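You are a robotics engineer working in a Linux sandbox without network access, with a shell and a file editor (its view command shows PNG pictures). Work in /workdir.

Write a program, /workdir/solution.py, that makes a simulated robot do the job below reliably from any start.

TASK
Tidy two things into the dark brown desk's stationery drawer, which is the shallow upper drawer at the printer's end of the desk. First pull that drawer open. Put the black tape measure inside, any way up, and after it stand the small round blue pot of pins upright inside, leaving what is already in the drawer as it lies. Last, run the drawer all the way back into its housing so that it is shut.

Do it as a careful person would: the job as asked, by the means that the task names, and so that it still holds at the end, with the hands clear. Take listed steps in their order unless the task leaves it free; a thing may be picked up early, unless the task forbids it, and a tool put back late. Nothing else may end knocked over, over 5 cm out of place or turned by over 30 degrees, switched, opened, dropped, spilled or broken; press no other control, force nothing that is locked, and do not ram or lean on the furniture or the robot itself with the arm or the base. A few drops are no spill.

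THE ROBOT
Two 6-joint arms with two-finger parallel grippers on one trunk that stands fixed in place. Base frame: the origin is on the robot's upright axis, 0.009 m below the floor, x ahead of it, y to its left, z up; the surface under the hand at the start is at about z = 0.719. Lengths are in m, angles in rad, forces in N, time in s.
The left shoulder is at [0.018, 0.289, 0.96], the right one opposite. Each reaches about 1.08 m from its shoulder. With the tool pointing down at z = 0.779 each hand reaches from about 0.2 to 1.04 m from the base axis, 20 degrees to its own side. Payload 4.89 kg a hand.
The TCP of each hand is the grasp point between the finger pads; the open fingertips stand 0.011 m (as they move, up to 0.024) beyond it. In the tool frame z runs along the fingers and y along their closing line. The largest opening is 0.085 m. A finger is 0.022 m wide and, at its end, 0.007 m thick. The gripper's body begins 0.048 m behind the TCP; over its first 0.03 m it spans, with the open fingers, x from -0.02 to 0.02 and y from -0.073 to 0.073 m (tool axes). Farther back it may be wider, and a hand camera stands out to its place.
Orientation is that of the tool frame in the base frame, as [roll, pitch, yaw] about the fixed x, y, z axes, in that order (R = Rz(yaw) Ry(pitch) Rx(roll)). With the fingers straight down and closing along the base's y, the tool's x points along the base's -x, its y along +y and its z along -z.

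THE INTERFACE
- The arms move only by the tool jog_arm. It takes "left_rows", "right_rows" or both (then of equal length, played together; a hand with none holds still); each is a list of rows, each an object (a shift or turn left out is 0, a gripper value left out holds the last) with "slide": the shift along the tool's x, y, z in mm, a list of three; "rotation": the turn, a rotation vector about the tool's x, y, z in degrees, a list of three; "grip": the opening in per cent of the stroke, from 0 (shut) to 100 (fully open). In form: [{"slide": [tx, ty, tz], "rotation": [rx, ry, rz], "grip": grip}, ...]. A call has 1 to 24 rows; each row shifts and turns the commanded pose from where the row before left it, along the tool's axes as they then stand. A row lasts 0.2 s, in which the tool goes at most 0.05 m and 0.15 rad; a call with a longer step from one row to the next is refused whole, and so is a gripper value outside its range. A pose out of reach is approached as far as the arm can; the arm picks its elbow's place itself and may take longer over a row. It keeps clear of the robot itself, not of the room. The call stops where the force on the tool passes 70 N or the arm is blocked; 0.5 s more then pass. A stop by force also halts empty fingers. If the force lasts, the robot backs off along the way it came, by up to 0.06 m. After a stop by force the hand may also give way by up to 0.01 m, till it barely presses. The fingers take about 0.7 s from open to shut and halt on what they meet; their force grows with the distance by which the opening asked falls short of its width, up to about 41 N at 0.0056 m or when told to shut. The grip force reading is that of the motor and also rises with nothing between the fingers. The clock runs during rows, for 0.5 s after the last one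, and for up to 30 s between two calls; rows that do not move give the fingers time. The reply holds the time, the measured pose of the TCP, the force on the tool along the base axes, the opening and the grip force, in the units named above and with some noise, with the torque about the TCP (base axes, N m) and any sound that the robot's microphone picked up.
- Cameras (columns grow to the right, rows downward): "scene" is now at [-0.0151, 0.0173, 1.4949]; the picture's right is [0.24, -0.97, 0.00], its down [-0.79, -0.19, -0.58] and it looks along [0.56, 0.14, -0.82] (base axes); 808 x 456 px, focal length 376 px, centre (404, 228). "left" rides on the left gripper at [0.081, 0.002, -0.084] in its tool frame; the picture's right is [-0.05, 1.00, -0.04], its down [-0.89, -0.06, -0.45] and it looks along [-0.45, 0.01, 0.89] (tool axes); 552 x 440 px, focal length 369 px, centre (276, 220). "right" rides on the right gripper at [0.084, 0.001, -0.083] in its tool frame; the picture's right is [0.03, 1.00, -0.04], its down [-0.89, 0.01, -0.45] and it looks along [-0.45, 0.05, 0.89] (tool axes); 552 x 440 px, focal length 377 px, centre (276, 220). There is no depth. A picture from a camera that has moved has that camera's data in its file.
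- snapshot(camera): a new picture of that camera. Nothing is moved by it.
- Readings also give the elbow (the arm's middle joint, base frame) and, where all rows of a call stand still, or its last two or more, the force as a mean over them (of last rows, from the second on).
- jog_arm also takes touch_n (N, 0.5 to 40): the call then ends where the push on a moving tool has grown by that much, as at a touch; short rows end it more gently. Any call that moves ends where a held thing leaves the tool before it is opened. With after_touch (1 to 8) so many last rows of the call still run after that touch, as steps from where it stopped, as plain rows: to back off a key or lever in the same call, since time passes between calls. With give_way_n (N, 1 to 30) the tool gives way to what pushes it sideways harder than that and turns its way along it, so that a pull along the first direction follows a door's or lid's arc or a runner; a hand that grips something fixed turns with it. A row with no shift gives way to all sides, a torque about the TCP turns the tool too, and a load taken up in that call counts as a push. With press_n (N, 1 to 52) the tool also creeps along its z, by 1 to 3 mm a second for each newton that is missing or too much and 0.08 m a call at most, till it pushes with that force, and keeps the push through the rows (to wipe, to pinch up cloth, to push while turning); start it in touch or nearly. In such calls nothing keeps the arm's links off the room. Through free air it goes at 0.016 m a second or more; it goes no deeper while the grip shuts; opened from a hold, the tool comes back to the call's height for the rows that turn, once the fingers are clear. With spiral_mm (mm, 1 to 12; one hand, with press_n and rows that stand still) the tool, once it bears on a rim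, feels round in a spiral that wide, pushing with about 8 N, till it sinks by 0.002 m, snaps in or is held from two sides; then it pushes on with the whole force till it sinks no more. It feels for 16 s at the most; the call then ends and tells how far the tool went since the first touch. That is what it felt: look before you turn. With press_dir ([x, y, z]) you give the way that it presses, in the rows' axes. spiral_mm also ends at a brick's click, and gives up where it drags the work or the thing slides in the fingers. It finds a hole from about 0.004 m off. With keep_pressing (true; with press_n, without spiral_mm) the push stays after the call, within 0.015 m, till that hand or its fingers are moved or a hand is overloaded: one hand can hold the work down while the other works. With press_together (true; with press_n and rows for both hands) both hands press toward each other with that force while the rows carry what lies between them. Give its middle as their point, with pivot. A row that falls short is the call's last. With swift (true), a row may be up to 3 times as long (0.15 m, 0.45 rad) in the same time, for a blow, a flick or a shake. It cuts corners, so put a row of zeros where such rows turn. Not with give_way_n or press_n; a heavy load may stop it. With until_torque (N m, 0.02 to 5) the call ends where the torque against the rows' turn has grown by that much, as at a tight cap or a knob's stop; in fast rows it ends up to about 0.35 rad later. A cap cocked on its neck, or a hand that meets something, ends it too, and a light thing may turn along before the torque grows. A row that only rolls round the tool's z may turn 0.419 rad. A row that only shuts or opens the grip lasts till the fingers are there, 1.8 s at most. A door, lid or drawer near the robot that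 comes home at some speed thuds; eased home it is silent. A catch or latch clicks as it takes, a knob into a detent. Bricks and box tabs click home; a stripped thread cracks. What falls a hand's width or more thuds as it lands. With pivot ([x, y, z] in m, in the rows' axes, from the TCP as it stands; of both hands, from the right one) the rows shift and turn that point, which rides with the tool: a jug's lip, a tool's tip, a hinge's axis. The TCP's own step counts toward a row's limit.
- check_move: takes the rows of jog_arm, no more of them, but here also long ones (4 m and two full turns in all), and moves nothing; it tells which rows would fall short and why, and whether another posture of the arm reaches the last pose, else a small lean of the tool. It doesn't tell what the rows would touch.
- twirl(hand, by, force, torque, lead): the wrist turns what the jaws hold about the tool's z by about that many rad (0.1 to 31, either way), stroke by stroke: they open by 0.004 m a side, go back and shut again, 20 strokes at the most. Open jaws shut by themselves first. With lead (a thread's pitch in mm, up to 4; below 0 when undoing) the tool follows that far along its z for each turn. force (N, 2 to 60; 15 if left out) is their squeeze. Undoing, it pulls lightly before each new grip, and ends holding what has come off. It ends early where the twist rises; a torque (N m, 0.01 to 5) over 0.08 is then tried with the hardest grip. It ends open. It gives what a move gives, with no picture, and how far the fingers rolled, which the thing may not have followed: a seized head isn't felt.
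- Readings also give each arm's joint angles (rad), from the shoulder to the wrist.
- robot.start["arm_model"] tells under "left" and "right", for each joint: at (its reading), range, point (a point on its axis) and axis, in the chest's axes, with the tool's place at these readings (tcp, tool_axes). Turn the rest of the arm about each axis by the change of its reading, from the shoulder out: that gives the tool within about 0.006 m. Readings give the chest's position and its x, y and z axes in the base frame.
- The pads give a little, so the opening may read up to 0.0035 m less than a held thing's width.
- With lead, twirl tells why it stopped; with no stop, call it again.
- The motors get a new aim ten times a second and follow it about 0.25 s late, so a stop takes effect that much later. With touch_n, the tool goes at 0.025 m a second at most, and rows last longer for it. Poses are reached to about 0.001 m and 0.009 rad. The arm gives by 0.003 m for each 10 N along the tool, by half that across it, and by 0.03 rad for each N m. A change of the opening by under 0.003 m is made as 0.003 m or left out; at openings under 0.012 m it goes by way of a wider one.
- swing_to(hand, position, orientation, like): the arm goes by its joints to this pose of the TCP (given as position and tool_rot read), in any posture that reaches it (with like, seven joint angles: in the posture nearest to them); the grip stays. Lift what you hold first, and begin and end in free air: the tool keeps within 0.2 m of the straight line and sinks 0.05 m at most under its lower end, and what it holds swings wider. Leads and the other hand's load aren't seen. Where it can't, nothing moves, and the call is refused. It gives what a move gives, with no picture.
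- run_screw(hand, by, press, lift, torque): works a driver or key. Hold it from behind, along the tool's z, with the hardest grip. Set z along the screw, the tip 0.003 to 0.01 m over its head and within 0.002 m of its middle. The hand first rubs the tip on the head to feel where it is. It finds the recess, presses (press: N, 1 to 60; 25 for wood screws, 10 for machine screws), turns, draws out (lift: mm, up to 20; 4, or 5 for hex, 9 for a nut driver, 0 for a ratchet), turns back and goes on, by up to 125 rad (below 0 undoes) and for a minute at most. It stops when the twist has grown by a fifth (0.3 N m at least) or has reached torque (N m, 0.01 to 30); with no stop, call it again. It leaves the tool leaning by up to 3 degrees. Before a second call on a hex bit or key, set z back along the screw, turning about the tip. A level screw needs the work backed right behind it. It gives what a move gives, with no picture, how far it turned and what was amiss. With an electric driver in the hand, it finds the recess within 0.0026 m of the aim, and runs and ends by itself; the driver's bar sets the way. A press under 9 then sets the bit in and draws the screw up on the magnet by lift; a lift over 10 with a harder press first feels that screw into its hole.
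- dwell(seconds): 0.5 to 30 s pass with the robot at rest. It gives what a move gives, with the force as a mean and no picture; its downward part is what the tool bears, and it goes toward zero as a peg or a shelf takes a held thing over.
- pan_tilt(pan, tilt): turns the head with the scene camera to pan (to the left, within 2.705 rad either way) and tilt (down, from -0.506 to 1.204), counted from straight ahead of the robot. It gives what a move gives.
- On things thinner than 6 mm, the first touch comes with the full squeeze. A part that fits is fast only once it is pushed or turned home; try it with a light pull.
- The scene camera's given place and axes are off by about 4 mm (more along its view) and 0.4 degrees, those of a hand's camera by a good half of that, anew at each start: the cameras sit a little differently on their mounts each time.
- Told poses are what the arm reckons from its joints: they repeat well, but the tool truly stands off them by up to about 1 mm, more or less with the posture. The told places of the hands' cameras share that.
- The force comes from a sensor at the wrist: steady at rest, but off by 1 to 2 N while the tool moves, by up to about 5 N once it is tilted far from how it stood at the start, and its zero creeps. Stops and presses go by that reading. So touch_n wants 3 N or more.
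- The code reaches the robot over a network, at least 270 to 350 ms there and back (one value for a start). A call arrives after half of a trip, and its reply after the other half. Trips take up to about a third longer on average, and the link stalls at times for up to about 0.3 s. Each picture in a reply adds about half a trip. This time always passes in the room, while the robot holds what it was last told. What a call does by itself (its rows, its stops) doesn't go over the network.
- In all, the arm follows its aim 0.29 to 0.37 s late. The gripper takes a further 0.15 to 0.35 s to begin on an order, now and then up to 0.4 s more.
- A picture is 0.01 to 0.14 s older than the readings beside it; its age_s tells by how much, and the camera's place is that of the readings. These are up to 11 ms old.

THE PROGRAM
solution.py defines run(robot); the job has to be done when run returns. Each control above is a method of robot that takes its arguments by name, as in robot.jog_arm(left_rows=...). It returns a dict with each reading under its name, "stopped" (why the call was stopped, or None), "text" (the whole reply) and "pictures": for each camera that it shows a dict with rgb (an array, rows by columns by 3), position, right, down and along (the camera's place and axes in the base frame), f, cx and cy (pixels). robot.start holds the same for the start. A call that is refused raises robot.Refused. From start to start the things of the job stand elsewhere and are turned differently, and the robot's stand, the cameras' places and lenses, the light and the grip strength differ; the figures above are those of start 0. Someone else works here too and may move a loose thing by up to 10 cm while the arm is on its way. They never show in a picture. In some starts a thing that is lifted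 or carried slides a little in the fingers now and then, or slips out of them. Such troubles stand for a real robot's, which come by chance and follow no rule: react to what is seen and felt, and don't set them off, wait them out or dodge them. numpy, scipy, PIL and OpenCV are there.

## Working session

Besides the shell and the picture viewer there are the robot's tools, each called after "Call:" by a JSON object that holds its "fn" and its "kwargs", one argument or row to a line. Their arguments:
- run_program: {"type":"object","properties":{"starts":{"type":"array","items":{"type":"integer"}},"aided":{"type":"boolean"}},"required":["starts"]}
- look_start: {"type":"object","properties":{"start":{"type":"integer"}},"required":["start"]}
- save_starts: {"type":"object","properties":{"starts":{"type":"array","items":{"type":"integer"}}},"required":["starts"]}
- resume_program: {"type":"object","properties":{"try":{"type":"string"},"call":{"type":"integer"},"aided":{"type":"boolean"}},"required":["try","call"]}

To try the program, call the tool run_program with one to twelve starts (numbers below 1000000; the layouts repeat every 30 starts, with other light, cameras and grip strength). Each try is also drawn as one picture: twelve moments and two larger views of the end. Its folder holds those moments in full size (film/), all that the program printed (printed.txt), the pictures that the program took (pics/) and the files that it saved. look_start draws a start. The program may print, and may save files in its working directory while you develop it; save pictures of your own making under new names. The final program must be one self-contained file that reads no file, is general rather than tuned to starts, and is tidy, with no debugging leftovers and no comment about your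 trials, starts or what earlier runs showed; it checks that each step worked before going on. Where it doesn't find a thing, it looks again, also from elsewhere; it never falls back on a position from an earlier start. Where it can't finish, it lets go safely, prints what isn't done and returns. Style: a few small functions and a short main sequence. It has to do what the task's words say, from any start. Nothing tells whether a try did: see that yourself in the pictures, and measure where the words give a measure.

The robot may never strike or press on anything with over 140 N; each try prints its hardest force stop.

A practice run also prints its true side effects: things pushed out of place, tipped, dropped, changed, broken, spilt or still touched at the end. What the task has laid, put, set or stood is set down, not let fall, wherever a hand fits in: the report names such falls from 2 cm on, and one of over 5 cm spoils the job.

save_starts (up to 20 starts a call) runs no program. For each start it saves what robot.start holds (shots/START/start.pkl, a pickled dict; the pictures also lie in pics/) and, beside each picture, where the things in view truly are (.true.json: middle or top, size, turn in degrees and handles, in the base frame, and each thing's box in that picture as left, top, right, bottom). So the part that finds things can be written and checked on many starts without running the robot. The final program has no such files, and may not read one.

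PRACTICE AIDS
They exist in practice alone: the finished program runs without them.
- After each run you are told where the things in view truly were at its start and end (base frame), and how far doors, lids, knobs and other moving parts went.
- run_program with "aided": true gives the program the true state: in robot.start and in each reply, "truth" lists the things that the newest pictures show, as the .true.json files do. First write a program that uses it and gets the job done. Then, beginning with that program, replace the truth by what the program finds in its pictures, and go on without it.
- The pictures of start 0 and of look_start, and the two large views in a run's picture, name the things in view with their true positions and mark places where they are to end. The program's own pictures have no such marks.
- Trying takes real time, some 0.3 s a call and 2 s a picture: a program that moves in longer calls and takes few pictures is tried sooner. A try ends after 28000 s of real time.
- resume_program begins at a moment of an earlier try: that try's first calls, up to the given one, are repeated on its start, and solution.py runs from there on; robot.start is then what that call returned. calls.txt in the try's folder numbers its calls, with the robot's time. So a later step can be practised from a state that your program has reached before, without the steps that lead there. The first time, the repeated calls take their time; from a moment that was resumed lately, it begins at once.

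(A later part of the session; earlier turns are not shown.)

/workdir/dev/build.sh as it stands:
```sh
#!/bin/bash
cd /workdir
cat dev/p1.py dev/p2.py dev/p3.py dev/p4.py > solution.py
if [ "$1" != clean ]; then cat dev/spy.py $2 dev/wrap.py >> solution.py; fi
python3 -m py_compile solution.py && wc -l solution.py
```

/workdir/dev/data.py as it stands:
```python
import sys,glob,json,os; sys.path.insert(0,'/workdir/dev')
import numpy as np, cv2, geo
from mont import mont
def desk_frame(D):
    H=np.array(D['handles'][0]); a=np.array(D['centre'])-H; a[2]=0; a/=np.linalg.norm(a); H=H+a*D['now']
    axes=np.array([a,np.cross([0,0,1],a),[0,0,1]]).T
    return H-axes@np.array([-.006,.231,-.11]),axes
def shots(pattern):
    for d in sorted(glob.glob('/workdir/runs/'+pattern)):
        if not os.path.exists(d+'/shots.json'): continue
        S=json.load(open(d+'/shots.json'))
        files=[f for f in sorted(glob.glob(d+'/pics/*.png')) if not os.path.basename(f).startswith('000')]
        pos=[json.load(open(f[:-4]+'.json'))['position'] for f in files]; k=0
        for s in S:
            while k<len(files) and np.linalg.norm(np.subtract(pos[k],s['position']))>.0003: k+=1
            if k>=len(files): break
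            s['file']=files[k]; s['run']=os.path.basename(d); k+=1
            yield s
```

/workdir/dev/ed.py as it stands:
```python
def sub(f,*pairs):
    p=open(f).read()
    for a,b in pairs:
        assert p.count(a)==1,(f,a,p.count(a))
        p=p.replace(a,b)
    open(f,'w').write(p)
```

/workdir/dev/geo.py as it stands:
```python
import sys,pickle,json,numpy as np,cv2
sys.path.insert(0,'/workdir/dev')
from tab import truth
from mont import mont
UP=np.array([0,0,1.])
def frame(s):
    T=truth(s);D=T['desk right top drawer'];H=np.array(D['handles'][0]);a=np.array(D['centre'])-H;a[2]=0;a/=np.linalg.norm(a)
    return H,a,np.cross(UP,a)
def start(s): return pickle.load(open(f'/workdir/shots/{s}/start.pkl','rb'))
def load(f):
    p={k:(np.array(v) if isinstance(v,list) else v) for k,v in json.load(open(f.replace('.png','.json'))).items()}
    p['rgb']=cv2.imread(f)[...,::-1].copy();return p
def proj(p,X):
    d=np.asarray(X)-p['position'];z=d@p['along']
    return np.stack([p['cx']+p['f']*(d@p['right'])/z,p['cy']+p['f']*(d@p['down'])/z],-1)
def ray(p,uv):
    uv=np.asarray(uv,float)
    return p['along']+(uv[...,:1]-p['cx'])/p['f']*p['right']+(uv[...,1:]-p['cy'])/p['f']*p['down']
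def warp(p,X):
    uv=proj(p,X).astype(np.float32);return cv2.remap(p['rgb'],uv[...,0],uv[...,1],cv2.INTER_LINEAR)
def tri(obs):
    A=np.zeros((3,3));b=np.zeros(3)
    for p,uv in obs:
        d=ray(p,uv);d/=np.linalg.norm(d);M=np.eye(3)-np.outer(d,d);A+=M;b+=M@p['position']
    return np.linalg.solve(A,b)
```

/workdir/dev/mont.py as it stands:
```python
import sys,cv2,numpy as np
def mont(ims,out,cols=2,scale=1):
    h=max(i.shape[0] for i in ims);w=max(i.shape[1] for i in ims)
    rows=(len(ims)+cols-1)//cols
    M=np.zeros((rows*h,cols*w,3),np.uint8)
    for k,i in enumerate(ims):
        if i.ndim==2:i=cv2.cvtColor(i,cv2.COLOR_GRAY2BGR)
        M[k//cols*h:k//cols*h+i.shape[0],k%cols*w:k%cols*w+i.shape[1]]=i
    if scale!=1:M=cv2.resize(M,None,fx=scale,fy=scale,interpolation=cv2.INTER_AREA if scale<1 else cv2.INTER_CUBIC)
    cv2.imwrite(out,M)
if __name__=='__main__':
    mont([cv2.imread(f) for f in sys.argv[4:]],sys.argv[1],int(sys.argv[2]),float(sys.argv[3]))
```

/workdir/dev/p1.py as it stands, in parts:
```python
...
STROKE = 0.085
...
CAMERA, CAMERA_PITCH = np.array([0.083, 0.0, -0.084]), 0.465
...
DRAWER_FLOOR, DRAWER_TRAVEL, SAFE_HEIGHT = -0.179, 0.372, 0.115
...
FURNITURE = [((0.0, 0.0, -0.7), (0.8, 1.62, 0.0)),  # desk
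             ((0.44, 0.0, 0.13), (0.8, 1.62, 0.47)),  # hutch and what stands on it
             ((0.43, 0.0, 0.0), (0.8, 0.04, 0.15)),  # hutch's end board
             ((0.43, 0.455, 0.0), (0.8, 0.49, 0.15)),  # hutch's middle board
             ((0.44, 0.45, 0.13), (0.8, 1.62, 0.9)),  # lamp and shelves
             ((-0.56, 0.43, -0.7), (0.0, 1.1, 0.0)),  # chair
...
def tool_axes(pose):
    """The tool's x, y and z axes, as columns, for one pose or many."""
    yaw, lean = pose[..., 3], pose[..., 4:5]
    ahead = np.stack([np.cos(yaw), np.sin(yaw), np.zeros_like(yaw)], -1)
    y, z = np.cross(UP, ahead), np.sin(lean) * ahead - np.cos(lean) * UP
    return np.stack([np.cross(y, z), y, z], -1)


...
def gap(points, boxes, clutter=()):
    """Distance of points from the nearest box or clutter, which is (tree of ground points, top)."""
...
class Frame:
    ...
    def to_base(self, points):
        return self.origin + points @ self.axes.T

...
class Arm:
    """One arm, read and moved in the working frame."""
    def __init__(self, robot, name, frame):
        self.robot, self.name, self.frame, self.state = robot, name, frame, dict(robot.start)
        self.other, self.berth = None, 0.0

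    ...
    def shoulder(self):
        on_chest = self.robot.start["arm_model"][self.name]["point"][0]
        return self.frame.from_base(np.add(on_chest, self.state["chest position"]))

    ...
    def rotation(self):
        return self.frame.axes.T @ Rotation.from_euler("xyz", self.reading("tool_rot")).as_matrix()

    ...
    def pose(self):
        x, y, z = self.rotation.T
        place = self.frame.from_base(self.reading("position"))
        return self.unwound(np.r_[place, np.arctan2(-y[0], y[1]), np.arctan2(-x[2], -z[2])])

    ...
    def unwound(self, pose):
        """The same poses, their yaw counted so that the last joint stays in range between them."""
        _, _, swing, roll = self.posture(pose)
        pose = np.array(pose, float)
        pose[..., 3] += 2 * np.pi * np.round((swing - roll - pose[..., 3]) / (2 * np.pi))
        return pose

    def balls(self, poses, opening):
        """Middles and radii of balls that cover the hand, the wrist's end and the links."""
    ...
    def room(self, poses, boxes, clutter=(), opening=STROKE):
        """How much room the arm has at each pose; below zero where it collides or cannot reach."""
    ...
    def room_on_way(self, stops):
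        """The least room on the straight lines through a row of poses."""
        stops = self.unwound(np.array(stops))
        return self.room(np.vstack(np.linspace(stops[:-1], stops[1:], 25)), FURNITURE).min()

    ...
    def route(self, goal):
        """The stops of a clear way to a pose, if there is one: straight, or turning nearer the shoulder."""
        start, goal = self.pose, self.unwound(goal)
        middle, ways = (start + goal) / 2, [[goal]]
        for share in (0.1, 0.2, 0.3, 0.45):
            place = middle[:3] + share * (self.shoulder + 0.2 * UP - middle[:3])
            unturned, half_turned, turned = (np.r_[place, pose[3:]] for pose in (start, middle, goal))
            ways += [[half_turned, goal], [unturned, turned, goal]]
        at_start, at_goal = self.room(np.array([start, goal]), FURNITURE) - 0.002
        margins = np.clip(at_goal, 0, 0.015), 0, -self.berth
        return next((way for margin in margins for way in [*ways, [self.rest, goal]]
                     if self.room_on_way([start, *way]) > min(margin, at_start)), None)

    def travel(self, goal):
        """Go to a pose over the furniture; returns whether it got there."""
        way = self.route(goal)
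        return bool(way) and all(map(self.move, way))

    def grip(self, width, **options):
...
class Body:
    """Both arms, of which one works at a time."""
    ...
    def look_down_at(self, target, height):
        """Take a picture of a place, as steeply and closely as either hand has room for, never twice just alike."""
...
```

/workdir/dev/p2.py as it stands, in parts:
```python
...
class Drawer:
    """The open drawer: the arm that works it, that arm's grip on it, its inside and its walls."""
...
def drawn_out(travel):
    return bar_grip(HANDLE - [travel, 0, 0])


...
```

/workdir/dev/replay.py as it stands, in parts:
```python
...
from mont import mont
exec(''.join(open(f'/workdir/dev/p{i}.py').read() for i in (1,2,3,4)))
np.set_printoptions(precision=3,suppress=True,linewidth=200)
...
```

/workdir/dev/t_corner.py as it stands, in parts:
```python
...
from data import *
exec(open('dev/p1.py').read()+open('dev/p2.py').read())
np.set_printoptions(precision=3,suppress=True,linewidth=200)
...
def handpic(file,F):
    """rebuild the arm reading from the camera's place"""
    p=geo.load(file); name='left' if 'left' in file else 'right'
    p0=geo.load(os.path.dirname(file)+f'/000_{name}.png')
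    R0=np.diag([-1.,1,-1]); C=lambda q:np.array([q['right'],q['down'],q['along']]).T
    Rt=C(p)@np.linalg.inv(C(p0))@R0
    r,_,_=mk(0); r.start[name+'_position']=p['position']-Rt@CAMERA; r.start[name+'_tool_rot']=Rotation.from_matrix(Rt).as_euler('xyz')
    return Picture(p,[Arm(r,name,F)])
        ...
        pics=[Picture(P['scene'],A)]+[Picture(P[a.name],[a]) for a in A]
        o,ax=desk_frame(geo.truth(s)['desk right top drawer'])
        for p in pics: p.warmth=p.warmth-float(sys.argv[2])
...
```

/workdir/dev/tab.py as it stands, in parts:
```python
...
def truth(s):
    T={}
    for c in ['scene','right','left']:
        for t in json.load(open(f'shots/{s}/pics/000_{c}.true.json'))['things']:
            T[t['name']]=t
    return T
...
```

View /tmp/m.png

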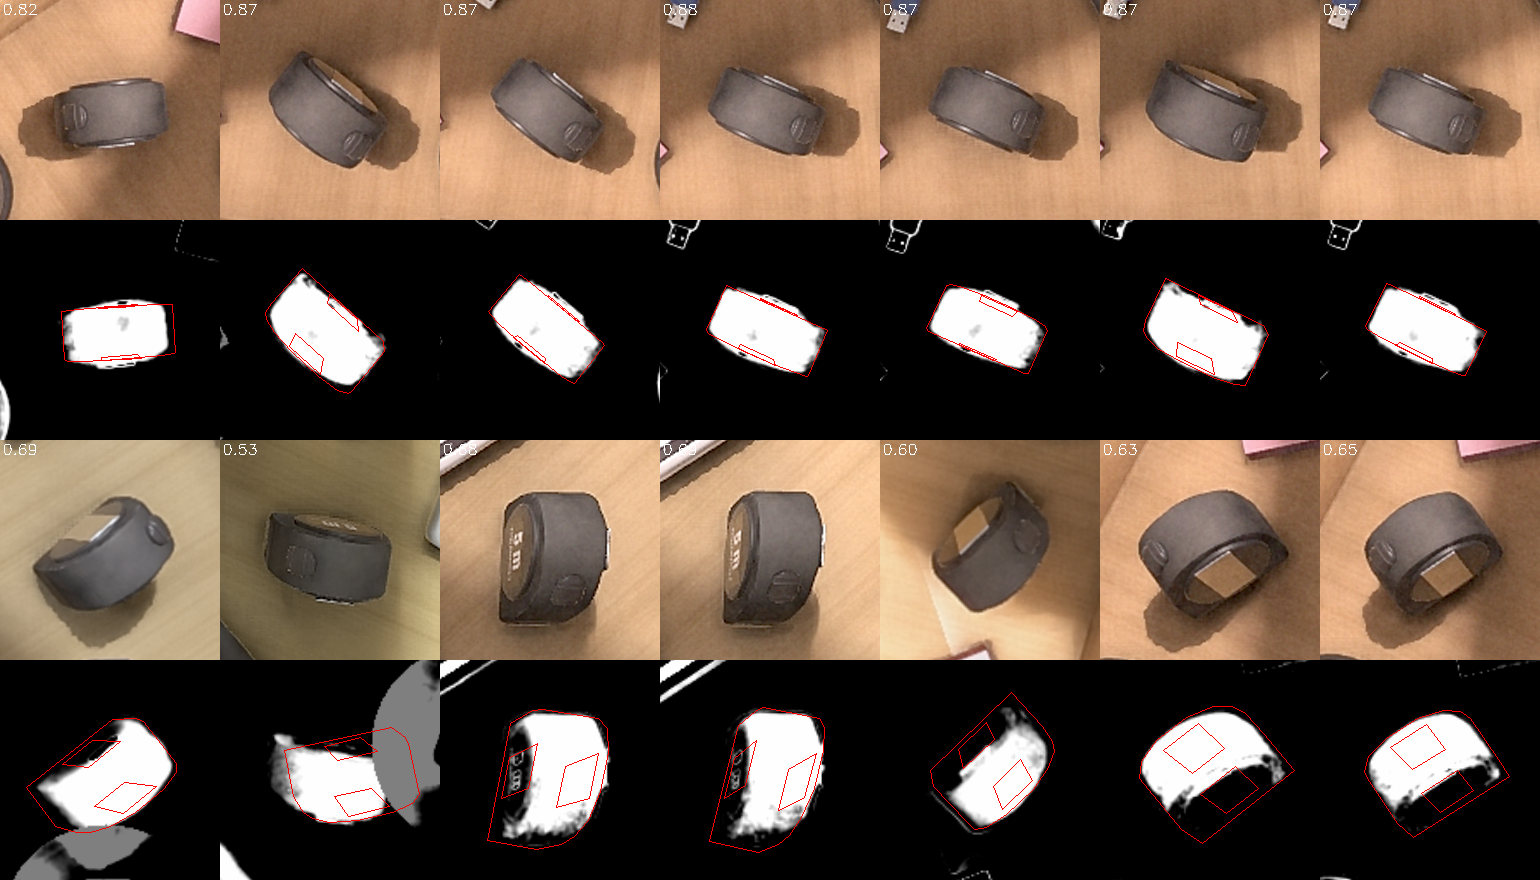

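```bash
cd /workdir && cat > dev/t_look.py <<'EOF'
import sys,os,time; sys.path.insert(0,'/workdir/dev')
import geo
from t_corner import desk_frame
exec(''.join(open(f'/workdir/dev/p{i}.py').read() for i in (1,2,3,4)))
from multiprocessing import Pool
np.set_printoptions(precision=2,suppress=True)
def one(s):
    class R: pass
    r=R(); r.start=geo.start(s); b=Body(r); T=geo.truth(s); b.frame.origin,b.frame.axes=desk_frame(T['desk right top drawer']); log=[]
    def put(a,g):
        a.state[a.name+'_position']=a.frame.to_base(g[:3]); a.state[a.name+'_tool_rot']=Rotation.from_matrix(a.frame.axes@tool_axes(g)).as_euler('xyz')
    def move(a,g,*_,**k): log.append(a.room_on_way([a.pose,g])); put(a,np.array(g)); return True
    Arm.move=move; Arm.look=lambda a:a
    for a in b.arms: put(a,a.rest)
    rest=[round(float(a.room(a.pose[None],FURNITURE)[0]),3) for a in b.arms]
    D=Drawer(None,drawn_out(.365)); out=''; t0=time.time()
    places=[(0.22, 0.24), (0.22, 0.52),D.middle, (0.33, 0.34), (0.31, 0.1),(0.08, 0.14), (0.09, 0.42), (0.3, 0.72), (0.12, 0.9),D.middle+[.1,0]]
    try:
        for h,ps in ((.48,[(.1,.14)]),(.45,places),(.36,places)):
            for p in ps:
                t=np.array([*p,0 if p[0]>0 else DRAWER_FLOOR]); hh=h if p[0]>0 else .26
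                a=b.look_down_at(tuple(t),hh); d=np.linalg.norm(a.pose[:3]+a.rotation@CAMERA-t)-(hh-t[2])
                out+=f" {'L' if a.name=='left' else ''}{abs(a.pose[4]+CAMERA_PITCH)*10:.0f}{'++' if d>.3 else '+' if d>.1 else ''}{'' if a.route(a.rest) else '!NOPARK'}"
            out+=' |'
    except Failed as e: out+=f' FAILED {e}'
    return f"{s} rest{rest} min{min(log):.3f} {(time.time()-t0)/21:.1f}s{out}"
with Pool() as P: print('\n'.join(P.map(one,[int(a) for a in sys.argv[1:]] or sorted(map(int,os.listdir('shots'))),1)))
EOF
time python3 dev/t_look.py > /tmp/look.txt 2>&1; wc -l /tmp/look.txt; head -8 /tmp/look.txt; echo; grep -c "FAILED\|NOPARK" /tmp/look.txt; grep "FAILED\|NOPARK\|min-" /tmp/look.txt | head -20
```

```text
90 /tmp/look.txt
0 rest[0.035, 0.035] min0.012 0.1s 0 | 0 2 0 0 0 0 0 6 7+ 0 | 0 2 0 0 0 0 0 6+ 8+ 0 |
1 rest[0.035, 0.035] min0.017 0.1s 0 | 0 1 0 0 0 0 0 5 6+ 0 | 0 1 0 0 0 0 0 5+ 7+ 0 |
2 rest[0.035, 0.035] min0.017 0.1s 0 | 0 1 0 0 0 0 0 5 6+ 0 | 0 1 0 0 0 0 0 5+ 7+ 0 |
3 rest[0.035, 0.035] min0.020 0.1s 0 | 0 0 0 0 0 0 0 1 4 0 | 0 0 0 0 0 0 0 0 4 0 |
4 rest[0.035, 0.035] min0.020 0.1s 0 | 0 2 0 0 0 0 0 7 8+ 0 | 0 2 0 0 0 0 0 6+ 6++ 0 |
5 rest[0.035, 0.035] min0.001 0.1s 0 | 0 0 0 0 0 0 0 4 L9 L0 | L0 L1 L0 L1 L1 L0 L0 L10 L4 L0 |
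6 rest[0.035, 0.035] min0.020 0.1s 0 | 0 2 0 0 0 0 0 6 7+ 0 | 0 1 0 0 0 0 0 6+ 8+ 0 |
7 rest[0.035, 0.035] min0.019 0.1s 0 | 0 1 0 0 0 0 0 5 7+ 0 | 0 1 0 0 0 0 0 5+ 7+ 0 |

9
23 rest[0.035, 0.035] min0.015 0.1s 0 | 0 0 0 0 0 0 0 3 7!NOPARK 0 | 0 0 0 0 0 0 0 4 7+!NOPARK 0 |
33 rest[0.035, 0.035] min0.001 0.3s L0 | L0 L0!NOPARK L0 L1 L0 L0 L0 L1!NOPARK L1!NOPARK L0 | L0 L0 L0 L0 L0 L0 L0 L1!NOPARK L0!NOPARK L0 |
35 rest[0.035, 0.035] min0.018 0.1s 0 | 1 1 0 0 0 0 0 6!NOPARK 6+ 0 | 0 0 0 0 0 0 0 6 7+ 0 |
88 rest[0.035, 0.035] min0.011 0.1s 0 | 0 1 0 0 0 0 0 5 7+!NOPARK 0 | 0 0 0 0 0 0 0 5+ 9++ 0 |
93 rest[0.035, 0.035] min0.001 0.3s L0 | L0 L0!NOPARK L0 L1 L0 L0 L0 L1 L1!NOPARK L0 | L0 L0 L0 L0 L0 L0 L0 L1 L0!NOPARK L0 |
113 rest[0.035, 0.035] min0.015 0.1s 0 | 0 0 0 0 0 0 0 3 7!NOPARK 0 | 0 0 0 0 0 0 0 4 7+!NOPARK 0 |
123 rest[0.035, 0.035] min0.009 0.1s 0 | 0 0 0 0 0 0 0 0 1 0!NOPARK | 0 0 0!NOPARK 0 0 0 0 0 1 0 |
137 rest[0.035, 0.035] min0.019 0.1s 0 | 0 0 0 0 0 0 0 4 6+ 0 | 0 0 0 0 0 0 0 5 7+!NOPARK 0 |
143 rest[0.035, 0.035] min0.014 0.1s 0 | 0 0 0 0 0 0 0 3 7!NOPARK 0 | 0 0 0 0 0 0 0 4 7+!NOPARK 0 |
real	1m50.408s
user	3m6.269s
sys	0m13.719s
```

```bash
cd /workdir && sed -e "s/^with Pool.*/for s in (23,33,35,88,123): one(s)/" -e "s/^                out+=f\" {'L'.*/                if not a.route(a.rest): why(a)/" dev/t_look.py > /tmp/why.py && sed -i 's/^def one(s):/def why(a):\n    P=np.linspace(a.pose,a.unwound(a.rest),12); _,spare,sw,roll=a.posture(P); print(a.name,a.pose,P[-1]); print("  room",a.room(P,FURNITURE)*100,"\\n  spare",spare*100,"\\n  roll",roll)\ndef one(s):/' /tmp/why.py && sed -i 's/precision=2,suppress=True/precision=2,suppress=True,linewidth=200/' /tmp/why.py && python3 /tmp/why.py
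```

```text
right [ 0.06  0.64  0.23  4.45 -1.16] [ 0.28 -0.    0.73  1.55  0.  ]
  room [ 1.46  0.94 -0.07 -0.31  0.08 -0.6  -0.13  0.92  1.9   2.89  3.31  3.51] 
  spare [1.66 4.74 6.42 6.39 5.02 3.63 3.02 3.27 4.11 5.13 5.9  6.05] 
  roll [-2.97 -2.73 -2.4  -2.   -1.64 -1.36 -1.14 -0.96 -0.79 -0.64 -0.5  -0.36]
right [ 0.03  0.61  0.28  4.45 -1.16] [ 0.28 -0.    0.73  1.55  0.  ]
  room [ 1.78  0.7  -0.22 -0.38 -0.14 -0.71 -0.14  0.83  1.78  2.79  3.31  3.51] 
  spare [3.93 6.29 7.27 6.57 4.75 3.17 2.5  2.76 3.64 4.75 5.67 6.05] 
  roll [-2.94 -2.7  -2.35 -1.96 -1.6  -1.33 -1.12 -0.94 -0.78 -0.63 -0.49 -0.36]
left [ 0.21  0.56  0.34  2.36 -0.47] [-0.32  0.53  0.72  0.63  0.  ]
  room [ 2.   -0.53 -2.54 -2.58 -0.64  1.68  3.94  3.85  3.68  3.55  3.49  3.51] 
  spare [3.94 4.48 4.87 5.23 5.61 6.03 6.47 6.85 7.11 7.13 6.82 6.05] 
  roll [-1.81 -1.61 -1.42 -1.23 -1.06 -0.88 -0.71 -0.53 -0.33 -0.13  0.1   0.36]
left [ 0.23  0.68  0.33 -2.36 -0.56] [-0.32  0.53  0.72  0.63  0.  ]
  room [ 2.93  1.27 -0.05 -0.35  0.06  1.19  2.5   2.77  3.02  3.24  3.41  3.51] 
  spare [5.56 6.61 6.82 6.51 6.02 5.64 5.53 5.71 6.05 6.35 6.42 6.05] 
  roll [2.91 2.64 2.36 2.08 1.8  1.55 1.32 1.1  0.9  0.71 0.53 0.36]
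left [ 0.13  0.81  0.33 -1.57 -0.57] [-0.32  0.53  0.72  0.63  0.  ]
  room [ 1.68  1.12 -0.88 -2.77 -3.2  -1.28  1.23  2.84  3.07  3.26  3.41  3.51] 
  spare [3.22 3.63 3.77 3.85 4.03 4.38 4.89 5.48 6.03 6.4  6.44 6.05] 
  roll [2.27 2.04 1.82 1.62 1.43 1.25 1.09 0.93 0.78 0.64 0.5  0.36]
left [ 0.26  0.7   0.24 -2.36 -0.56] [-0.32  0.53  0.72  0.63  0.  ]
  room [ 2.94  2.45  1.17 -0.44 -0.51  0.85  2.5   2.77  3.02  3.24  3.41  3.51] 
  spare [4.99 6.8  7.65 7.82 7.64 7.42 7.34 7.41 7.51 7.45 7.03 6.05] 
  roll [2.91 2.65 2.36 2.08 1.81 1.55 1.32 1.1  0.9  0.71 0.53 0.36]
left [ 0.11  0.85  0.25 -1.57 -0.47] [-0.32  0.53  0.72  0.63  0.  ]
  room [ 2.07 -0.02 -2.47 -3.91 -2.33  0.23  2.73  2.95  3.14  3.3   3.43  3.51] 
  spare [4.48 5.62 6.39 6.93 7.36 7.74 8.07 8.29 8.31 8.01 7.29 6.05] 
  roll [2.32 2.1  1.88 1.68 1.49 1.31 1.14 0.97 0.81 0.66 0.51 0.36]
right [ 0.13  0.57  0.26  3.93 -1.07] [-0.02 -0.05  0.72  1.19  0.  ]
  room [ 1.88  1.09  0.29  0.14  0.53 -0.04  0.33  1.24  2.1   2.97  3.32  3.51] 
  spare [4.42 6.59 7.42 6.84 5.4  4.1  3.49 3.64 4.32 5.19 5.88 6.05] 
  roll [-2.9  -2.66 -2.33 -1.98 -1.66 -1.39 -1.18 -0.99 -0.82 -0.67 -0.51 -0.36]
right [ 0.04  0.55  0.35  4.45 -1.17] [ 0.23 -0.08  0.71  1.66  0.  ]
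  room [ 1.62  0.84 -0.1  -0.32  0.09 -0.57 -0.48  0.05  1.25  2.42  3.3   3.51] 
  spare [ 1.82  3.72  4.35  3.49  1.69  0.21 -0.28  0.25  1.55  3.23  4.86  6.05] 
  roll [-2.95 -2.72 -2.39 -2.   -1.65 -1.37 -1.15 -0.97 -0.81 -0.65 -0.5  -0.36]
right [-0.04  0.21  0.15 -1.57 -0.47] [ 0.38 -0.04  0.71  0.32  0.  ]
  room [ 1.96  0.15 -0.33  0.26  1.53  3.13  4.13  3.89  3.69  3.55  3.49  3.51] 
  spare [ 2.16  0.35 -0.13  0.46  1.73  3.33  5.02  6.67  8.23  9.74 11.14  6.05] 
  roll [ 2.86  2.46  2.05  1.68  1.37  1.09  0.84  0.6   0.36  0.12 -0.12 -0.36]
right [-0.15  0.21  0.15 -1.31 -0.47] [ 0.38 -0.04  0.71  0.32  0.  ]
  room [ 3.96  1.78 -0.05 -0.72 -0.41  0.59  2.06  3.8   3.67  3.54  3.49  3.51] 
  spare [ 5.03  1.98  0.15 -0.52 -0.21  0.79  2.26  4.    5.94  8.06 10.39  6.05] 
  roll [ 2.91  2.54  2.14  1.74  1.38  1.07  0.8   0.55  0.31  0.08 -0.14 -0.36]
```

```bash
cd /workdir && cat > dev/t_route.py <<'EOF'
import sys,os,time; sys.path.insert(0,'/workdir/dev')
import geo
from t_corner import desk_frame
exec(''.join(open(f'/workdir/dev/p{i}.py').read() for i in (1,2,3,4)))
from multiprocessing import Pool
import pickle
names=[(i,o,k) for o in (0.5,0.2,0.8,0,1) for i in (0,0.1,0.2,0.3,0.45) for k in ('half','two','up','halfup')]
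def one(s):
    class R: pass
    r=R(); r.start=geo.start(s); b=Body(r); T=geo.truth(s); b.frame.origin,b.frame.axes=desk_frame(T['desk right top drawer']); rng=np.random.default_rng(s); out=[]
    for a in b.arms:
        P=a.unwound(rng.uniform([-.25,.05,.115,-np.pi,-1.2],[.4,.75,.3,np.pi,.5],(3000,5))); P=P[a.room(P,FURNITURE)>.012][:12]
        for j,start in enumerate(P):
            goal=a.unwound(a.rest) if j%2 else P[j-1]
            if a.room_on_way([start,goal])>0.002: out.append(None); continue
            row=[]
            for i,o,k in names:
                place=(start+o*(goal-start))[:3]; place=place+i*(a.shoulder+.2*UP-place); m=(start+goal)/2
                via={'half':[m[3:]],'two':[start[3:],goal[3:]],'up':[(start[3],0),(goal[3],0)],'halfup':[(m[3],0)]}[k]
                row.append(a.room_on_way([start,*[np.r_[place,v] for v in via],goal]))
            out.append((a.name,j%2,row))
    return out
with Pool() as P: O=sum(P.map(one,[0,2,3,5,7,15,17,23,26,28,33,35,88,93,123,137],1),[])
H=[o for o in O if o]; A=np.array([o[2] for o in H])>0.002
print(len(O),'hard',len(H),'solvable',A.any(1).sum(),'old',A[:,[n[1]==.5 and n[0]>0 and n[2] in('half','two') for n in names]].any(1).sum())
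for ks in (('half','two'),('up',),('halfup','up'),('half','up'),('two','up'),('half','two','up')):
    for os_ in ((.5,),(.5,.2,.8),(.5,0,1)):
        print(ks,os_,A[:,[n[1] in os_ and n[0]>0 and n[2] in ks for n in names]].any(1).sum())
left=np.ones(len(A),bool)
while A[left].any(): j=A[left].sum(0).argmax(); print(names[j],A[left,j].sum()); left&=~A[:,j]
print([H[i][:2] for i in np.flatnonzero(left)])
EOF
time python3 dev/t_route.py
```

```text
384 hard 31 solvable 29 old 13
('half', 'two') (0.5,) 13
('half', 'two') (0.5, 0.2, 0.8) 15
('half', 'two') (0.5, 0, 1) 15
('up',) (0.5,) 28
('up',) (0.5, 0.2, 0.8) 29
('up',) (0.5, 0, 1) 29
('halfup', 'up') (0.5,) 28
('halfup', 'up') (0.5, 0.2, 0.8) 29
('halfup', 'up') (0.5, 0, 1) 29
('half', 'up') (0.5,) 28
('half', 'up') (0.5, 0.2, 0.8) 29
('half', 'up') (0.5, 0, 1) 29
('two', 'up') (0.5,) 29
('two', 'up') (0.5, 0.2, 0.8) 29
('two', 'up') (0.5, 0, 1) 29
('half', 'two', 'up') (0.5,) 29
('half', 'two', 'up') (0.5, 0.2, 0.8) 29
('half', 'two', 'up') (0.5, 0, 1) 29
(0.1, 0.5, 'up') 28
(0, 0.5, 'two') 1
[('left', 1), ('left', 1)]
real	0m8.438s
user	0m13.185s
sys	0m0.803s
```

```bash
cd /workdir && python3 - <<'EOF'
import sys; sys.path.insert(0,'dev')
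from ed import sub
sub('dev/p1.py',
("""            unturned, half_turned, turned = (np.r_[place, pose[3:]] for pose in (start, middle, goal))
            ways += [[half_turned, goal], [unturned, turned, goal]]
""","""            leant_turn = np.array([[*place, *pose[3:]] for pose in (start, goal)])
            upright_turn = leant_turn * [1, 1, 1, 1, 0]
            ways += [[*leant_turn, goal], [*upright_turn, goal]]
"""))
EOF
time python3 dev/t_look.py > /tmp/look.txt 2>&1; grep -c "FAILED\|NOPARK" /tmp/look.txt; grep "FAILED\|NOPARK\|min-\|min0.00" /tmp/look.txt | head -20
```

```text
3
5 rest[0.035, 0.035] min0.001 0.1s 0 | 0 0 0 0 0 0 0 4 L9 L0 | L0 L1 L0 L1 L1 L0 L0 L10 L4 L0 |
33 rest[0.035, 0.035] min0.001 0.2s L0 | L0 L0!NOPARK L0 L1 L0 L0 L0 L1!NOPARK L1!NOPARK L0 | L0 L0 L0 L0 L0 L0 L0 L1!NOPARK L0!NOPARK L0 |
93 rest[0.035, 0.035] min0.001 0.2s L0 | L0 L0!NOPARK L0 L1 L0 L0 L0 L1 L1!NOPARK L0 | L0 L0 L0 L0 L0 L0 L0 L1 L0!NOPARK L0 |
123 rest[0.035, 0.035] min0.020 0.1s 0 | 0 0 0 0 0 0 0 0 1 0!NOPARK | 0 0 0!NOPARK 0 0 0 0 0 1 0 |
real	1m41.133s
user	2m53.100s
sys	0m13.499s
```

```bash
cd /workdir && python3 - <<'EOF'
s=open('dev/t_look.py').read()
import re
s=re.sub(r"^with Pool.*","for s in (33,93,123): one(s)",s,flags=re.M)
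s=re.sub(r"^                out\+=f\" \{'L'.*","                if not a.route(a.rest): why(a)",s,flags=re.M)
s=s.replace("def one(s):",'''def why(a):
    start,goal=a.pose,a.unwound(a.rest); ok=[]
    for o in (0,.25,.5,.75,1):
      for i in (-.3,0,.1,.3,.45):
        for k in ('two','up'):
            place=(start+o*(goal-start))[:3]; place=place+i*(a.shoulder+.2*UP-place)
            via={'two':[start[3:],goal[3:]],'up':[(start[3],0),(goal[3],0)]}[k]
            r=a.room_on_way([start,*[np.r_[place,v] for v in via],goal])
            if r>0: ok.append(f"{o}/{i}/{k}:{r*1000:.0f}")
    P=np.linspace(start,goal,12); m,r=a.balls(P,STROKE)
    print(a.name,start,'boxes',[(i,int(np.unravel_index((gap(m,[bx])-r).argmin(),m.shape[:2])[1])) for i,bx in enumerate(FURNITURE) if (gap(m,[bx])-r).min()<0],ok)
def one(s):''')
open('/tmp/why.py','w').write(s)
EOF
python3 /tmp/why.py
```

```text
left [ 0.21  0.56  0.34  2.36 -0.47] boxes [(7, 23)] []
left [ 0.23  0.68  0.33 -2.36 -0.56] boxes [(7, 23)] []
left [ 0.13  0.81  0.33 -1.57 -0.57] boxes [(7, 23)] []
left [ 0.26  0.7   0.24 -2.36 -0.56] boxes [(7, 23)] []
left [ 0.11  0.85  0.25 -1.57 -0.47] boxes [(7, 23)] []
left [ 0.21  0.56  0.34  2.36 -0.47] boxes [(7, 23)] ['0/0.1/up:1']
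left [ 0.13  0.81  0.33 -1.57 -0.57] boxes [(7, 23)] []
left [ 0.11  0.85  0.25 -1.57 -0.47] boxes [(7, 23)] []
right [-0.04  0.21  0.15 -1.57 -0.47] boxes [] ['0/0/two:20', '0/0/up:20', '0/0.1/up:20', '0.25/-0.3/two:20', '0.25/-0.3/up:20', '0.25/0/up:20', '0.25/0.1/up:17', '0.5/-0.3/up:20', '0.5/0/up:6', '0.75/-0.3/up:8']
right [-0.15  0.21  0.15 -1.31 -0.47] boxes [] ['0/0/two:13', '0/0/up:13', '0.25/-0.3/two:35', '0.25/-0.3/up:35', '0.25/0/up:13', '0.5/-0.3/up:35', '0.5/0/up:1', '0.75/-0.3/up:5']
```

```bash
cd /workdir && python3 - <<'EOF'
import sys; sys.path.insert(0,'dev')
from ed import sub
sub('dev/p1.py',
("self.other, self.berth = None, 0.0","self.other, self.berth, self.visited = None, 0.0, []"),
('''if there is one: straight, or turning nearer the shoulder."""''','''if any: straight, turning nearer the shoulder, or by a known pose."""'''),
("""        at_start, at_goal = self.room(""","""        ways += [[known, goal] for known in (self.rest, *self.visited[:4])]
        at_start, at_goal = self.room("""),
("""for way in [*ways, [self.rest, goal]]
""","""for way in ways
"""),
("""        way = self.route(goal)
""","""        way = self.route(goal)
        self.visited.append(goal)
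"""))
EOF
time python3 dev/t_look.py > /tmp/look.txt 2>&1; grep -c "FAILED\|NOPARK" /tmp/look.txt; grep "FAILED\|NOPARK\|min-\|min0.00" /tmp/look.txt | head -20; sed -n '/def route/,/def grip/p' dev/p1.py; awk 'length>120' dev/p?.py
```

```text
2
5 rest[0.035, 0.035] min0.001 0.2s 0 | 0 0 0 0 0 0 0 4 L9 L0 | L0 L1 L0 L1 L1 L0 L0 L10 L4 L0 |
33 rest[0.035, 0.035] min0.001 0.2s L0 | L0 L0 L0 L0 L0 L0 L0 L1 L1!NOPARK L0 | L0 L0 L0 L0 L0 L0 L0 L1!NOPARK L0!NOPARK L0 |
93 rest[0.035, 0.035] min0.001 0.2s L0 | L0 L0 L0 L0 L0 L0 L0 L1 L1!NOPARK L0 | L0 L0 L0 L0 L0 L0 L0 L1 L0!NOPARK L0 |
    def route(self, goal):
        """The stops of a clear way to a pose, if any: straight, turning nearer the shoulder, or by a known pose."""
        start, goal = self.pose, self.unwound(goal)
        middle, ways = (start + goal) / 2, [[goal]]
        for share in (0.1, 0.2, 0.3, 0.45):
            place = middle[:3] + share * (self.shoulder + 0.2 * UP - middle[:3])
            leant_turn = np.array([[*place, *pose[3:]] for pose in (start, goal)])
            upright_turn = leant_turn * [1, 1, 1, 1, 0]
            ways += [[*leant_turn, goal], [*upright_turn, goal]]
        ways += [[known, goal] for known in (self.rest, *self.visited[:4])]
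        at_start, at_goal = self.room(np.array([start, goal]), FURNITURE) - 0.002
        margins = np.clip(at_goal, 0, 0.015), 0, -self.berth
        return next((way for margin in margins for way in ways
                     if self.room_on_way([start, *way]) > min(margin, at_start)), None)

    def travel(self, goal):
        """Go to a pose over the furniture; returns whether it got there."""
        way = self.route(goal)
        self.visited.append(goal)
        return bool(way) and all(map(self.move, way))

    def grip(self, width, **options):
real	1m45.133s
user	2m47.921s
sys	0m12.208s
```

```bash
cd /workdir && cat > dev/seq.py <<'EOF'
import sys,glob
for d in sorted(f for a in sys.argv[1:] for f in glob.glob(f'/workdir/runs/{a}*')):
    n=0; out=[]
    for l in open(d+'/calls.txt'):
        if 'snapshot' in l: out.append(str(n)); n=0
        else: n+=1
    print(d[-3:],' '.join(out[3:]))
EOF
python3 dev/seq.py 037 039 040
```

```text
300 1 1 1 8 1 1 1 1 13 1 1 1 1 13 1 10 1
301 1 1 1 1 8 1 1 1 1 9 1 1 13 1 1 1 1 13 1 10 1
302 1 1 1 7 8 1 1 1 1 1 2 13 1 1 1 1 13 1 10 1
303 1 1 1 8 1 1 1 3 1 8 1 11 1 1 13 1 1 3 1 1 9 1 1 3 13 1 1 13 1 10 1
304 1 1 1 1 8 1 1 1 1 13 1 1 1 1 8 1 10 1 1 13 1 10 1
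305 1 1 1 8 1 1 1 1 1 13 1 1 1 1 13 1 10 1
306 1 1 1 8 1 1 1 2 13 1 1 1 1 13 1 10 1
307 1 1 1 1 8 1 1 1 1 13 1 1 1 1 13 1 10 1
308 1 1 1 1 8 1 1 1 1 1 13 1 1 1 1 8 1 1 13 1 10 1
309 1 1 1 1 8 1 1 1 1 13 1 1 1 1 2 13 1 10 1
310 1 1 1 8 1 1 1 1 13 1 1 1 1 13 1 10 1
311 1 1 1 1 8 1 1 1 1 13 1 1 1 1 13 1 10 1
312 1 1 1 1 8 1 1 1 1 13 1 1 1 1 13 1 10 1
313 1 1 1 8 1 1 1 1 10 1 1 13 1 1 1 1 8 1 10 1 1 13 1 10 1
314 1 1 1 1 8 1 1 1 2 13 1 1 1 1 13 1 10 1
315 1 1 1 1 8 1 1 1 1 2 13 1 1 1 1 13 1 10 1
316 1 1 1 8 1 1 1 1 1 13 1 1 1 1 13 1 10 1
317 1 3 1 8 4 1 4 1 13 1 4 1 4 13 1 13 1
318 1 1 1 8 1 1 1 1 13 1 1 1 1 10 1 1 13 1 10 1
319 1 1 1 1 8 1 1 1 4 13 1 1 1 1 13 1 10 1
320 1 1 1 1 8 1 1 1 1 13 1 1 1 1 1 1 1 13 1 10 1
321 1 1 1 1 8 1 1 1 1 8 1 14 1 1 1 1 1 1 1 1 13 1 10 1
322 1 1 1 1 8 1 1 1 2 13 1 1 1 1 13 1 10 1
323 1 1 1 1 8 1 2 1 4 1 8 2 14 1 1 3 1 1 9 1 1 13 1 12 1
324 1 1 1 1 8 1 1 2 1 8 1 14 1 1 1 1 1 4 9 1 1 8 1 1 13 1 10 1
325 1 1 1 8 1 1 1 4 13 1 1 1 1 13 1 10 1
326 1 1 1 8 1 1 1 1 4 13 1 1 1 1 13 1 10 1
327 1 1 1 1 8 1 1 1 1 1 13 1 1 1 1 9 1 1 13 1 10 1
328 1 1 1 1 8 1 1 1 1 1 13 1 1 1 1 1 1 1 1 1 1 1 1 1 1 1 1 1 1 1 1 1 1 1 4
329 1 1 1 1 8 1 1 1 1 13 1 1 1 1 13 1 10 1
```

```bash
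cd /workdir && sed -n 9,30p runs/037_start302/calls.txt | sed 's/ s jog_arm/j/;s/ s snapshot/S/' | tr '\n' ';'; python3 - <<'EOF'
import glob,os
from PIL import Image, ImageDraw
fs=['runs/037_start302/pics/015_right.png','runs/037_start302/pics/025_right.png']
for d,a,b in (('040_start320',15,21),('040_start321',16,22)):
    L=[f for f in sorted(glob.glob(f'runs/{d}/pics/*.png'))]; fs+=L[a:b]
cols=5; w,h=300,240
S=Image.new('RGB',(cols*w,3*h))
for i,f in enumerate(fs):
    im=Image.open(f).convert('RGB').resize((w,h)); ImageDraw.Draw(im).text((4,4),f[14:17]+' '+os.path.basename(f),fill=(255,255,0)); S.paste(im,((i%cols)*w,(i//cols)*h))
S.save('/tmp/sheet.png')
EOF
```

```text
9 21.5j;10 21.7S;11 24.8j;12 25.1S;13 27.1j;14 29.1j;15 31.4j;16 36.2j;17 38.5j;18 39.8j;19 41.5j;20 41.8S;21 43.9j;22 45.9j;23 48.0j;24 49.9j;25 51.8j;26 53.0j;27 55.5j;28 59.0j;29 59.3S;30 61.9j;
```

View /tmp/sheet.png

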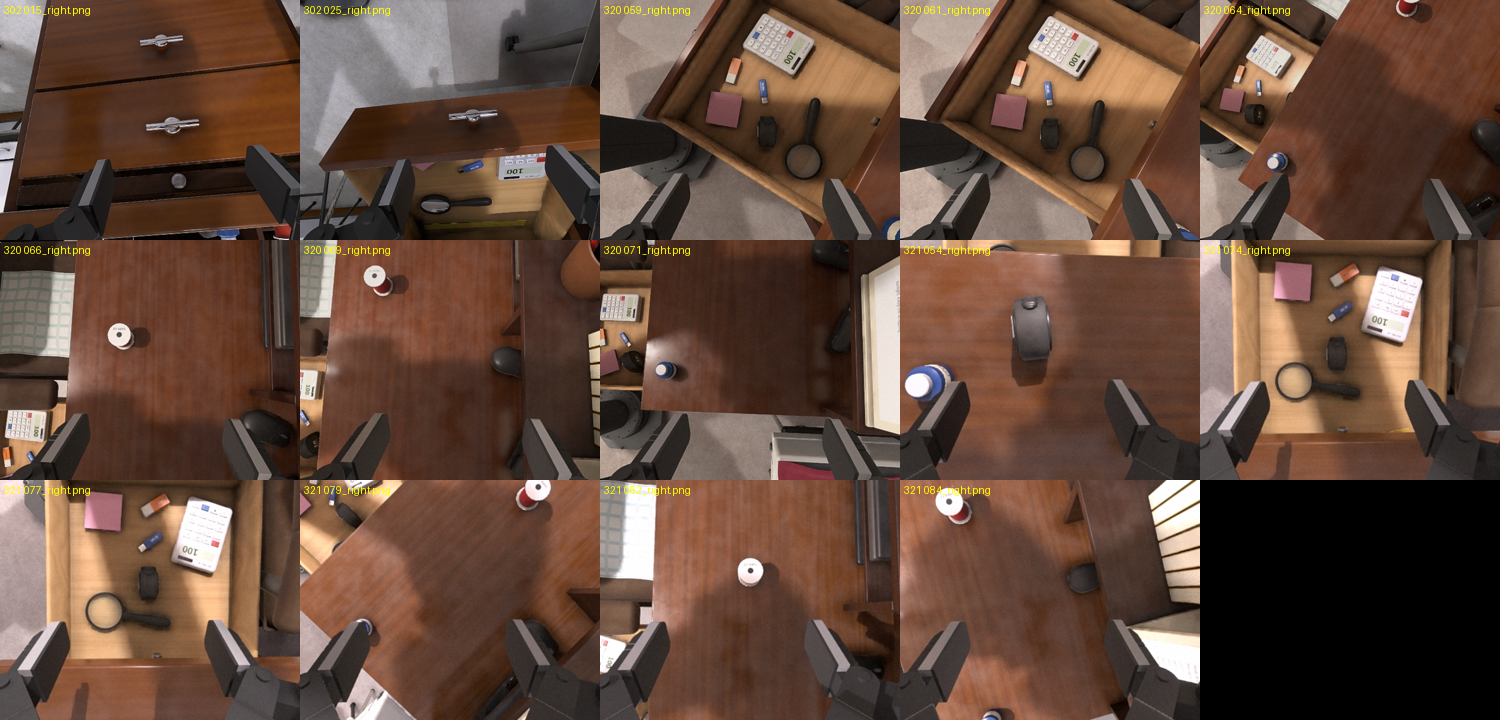

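```bash
cd /workdir && dev/build.sh clean && diff dev/solution_v037.py.txt solution.py | grep -c '^[<>]'; python3 -m pyflakes solution.py 2>/dev/null
```

```text
911 solution.py
39
```

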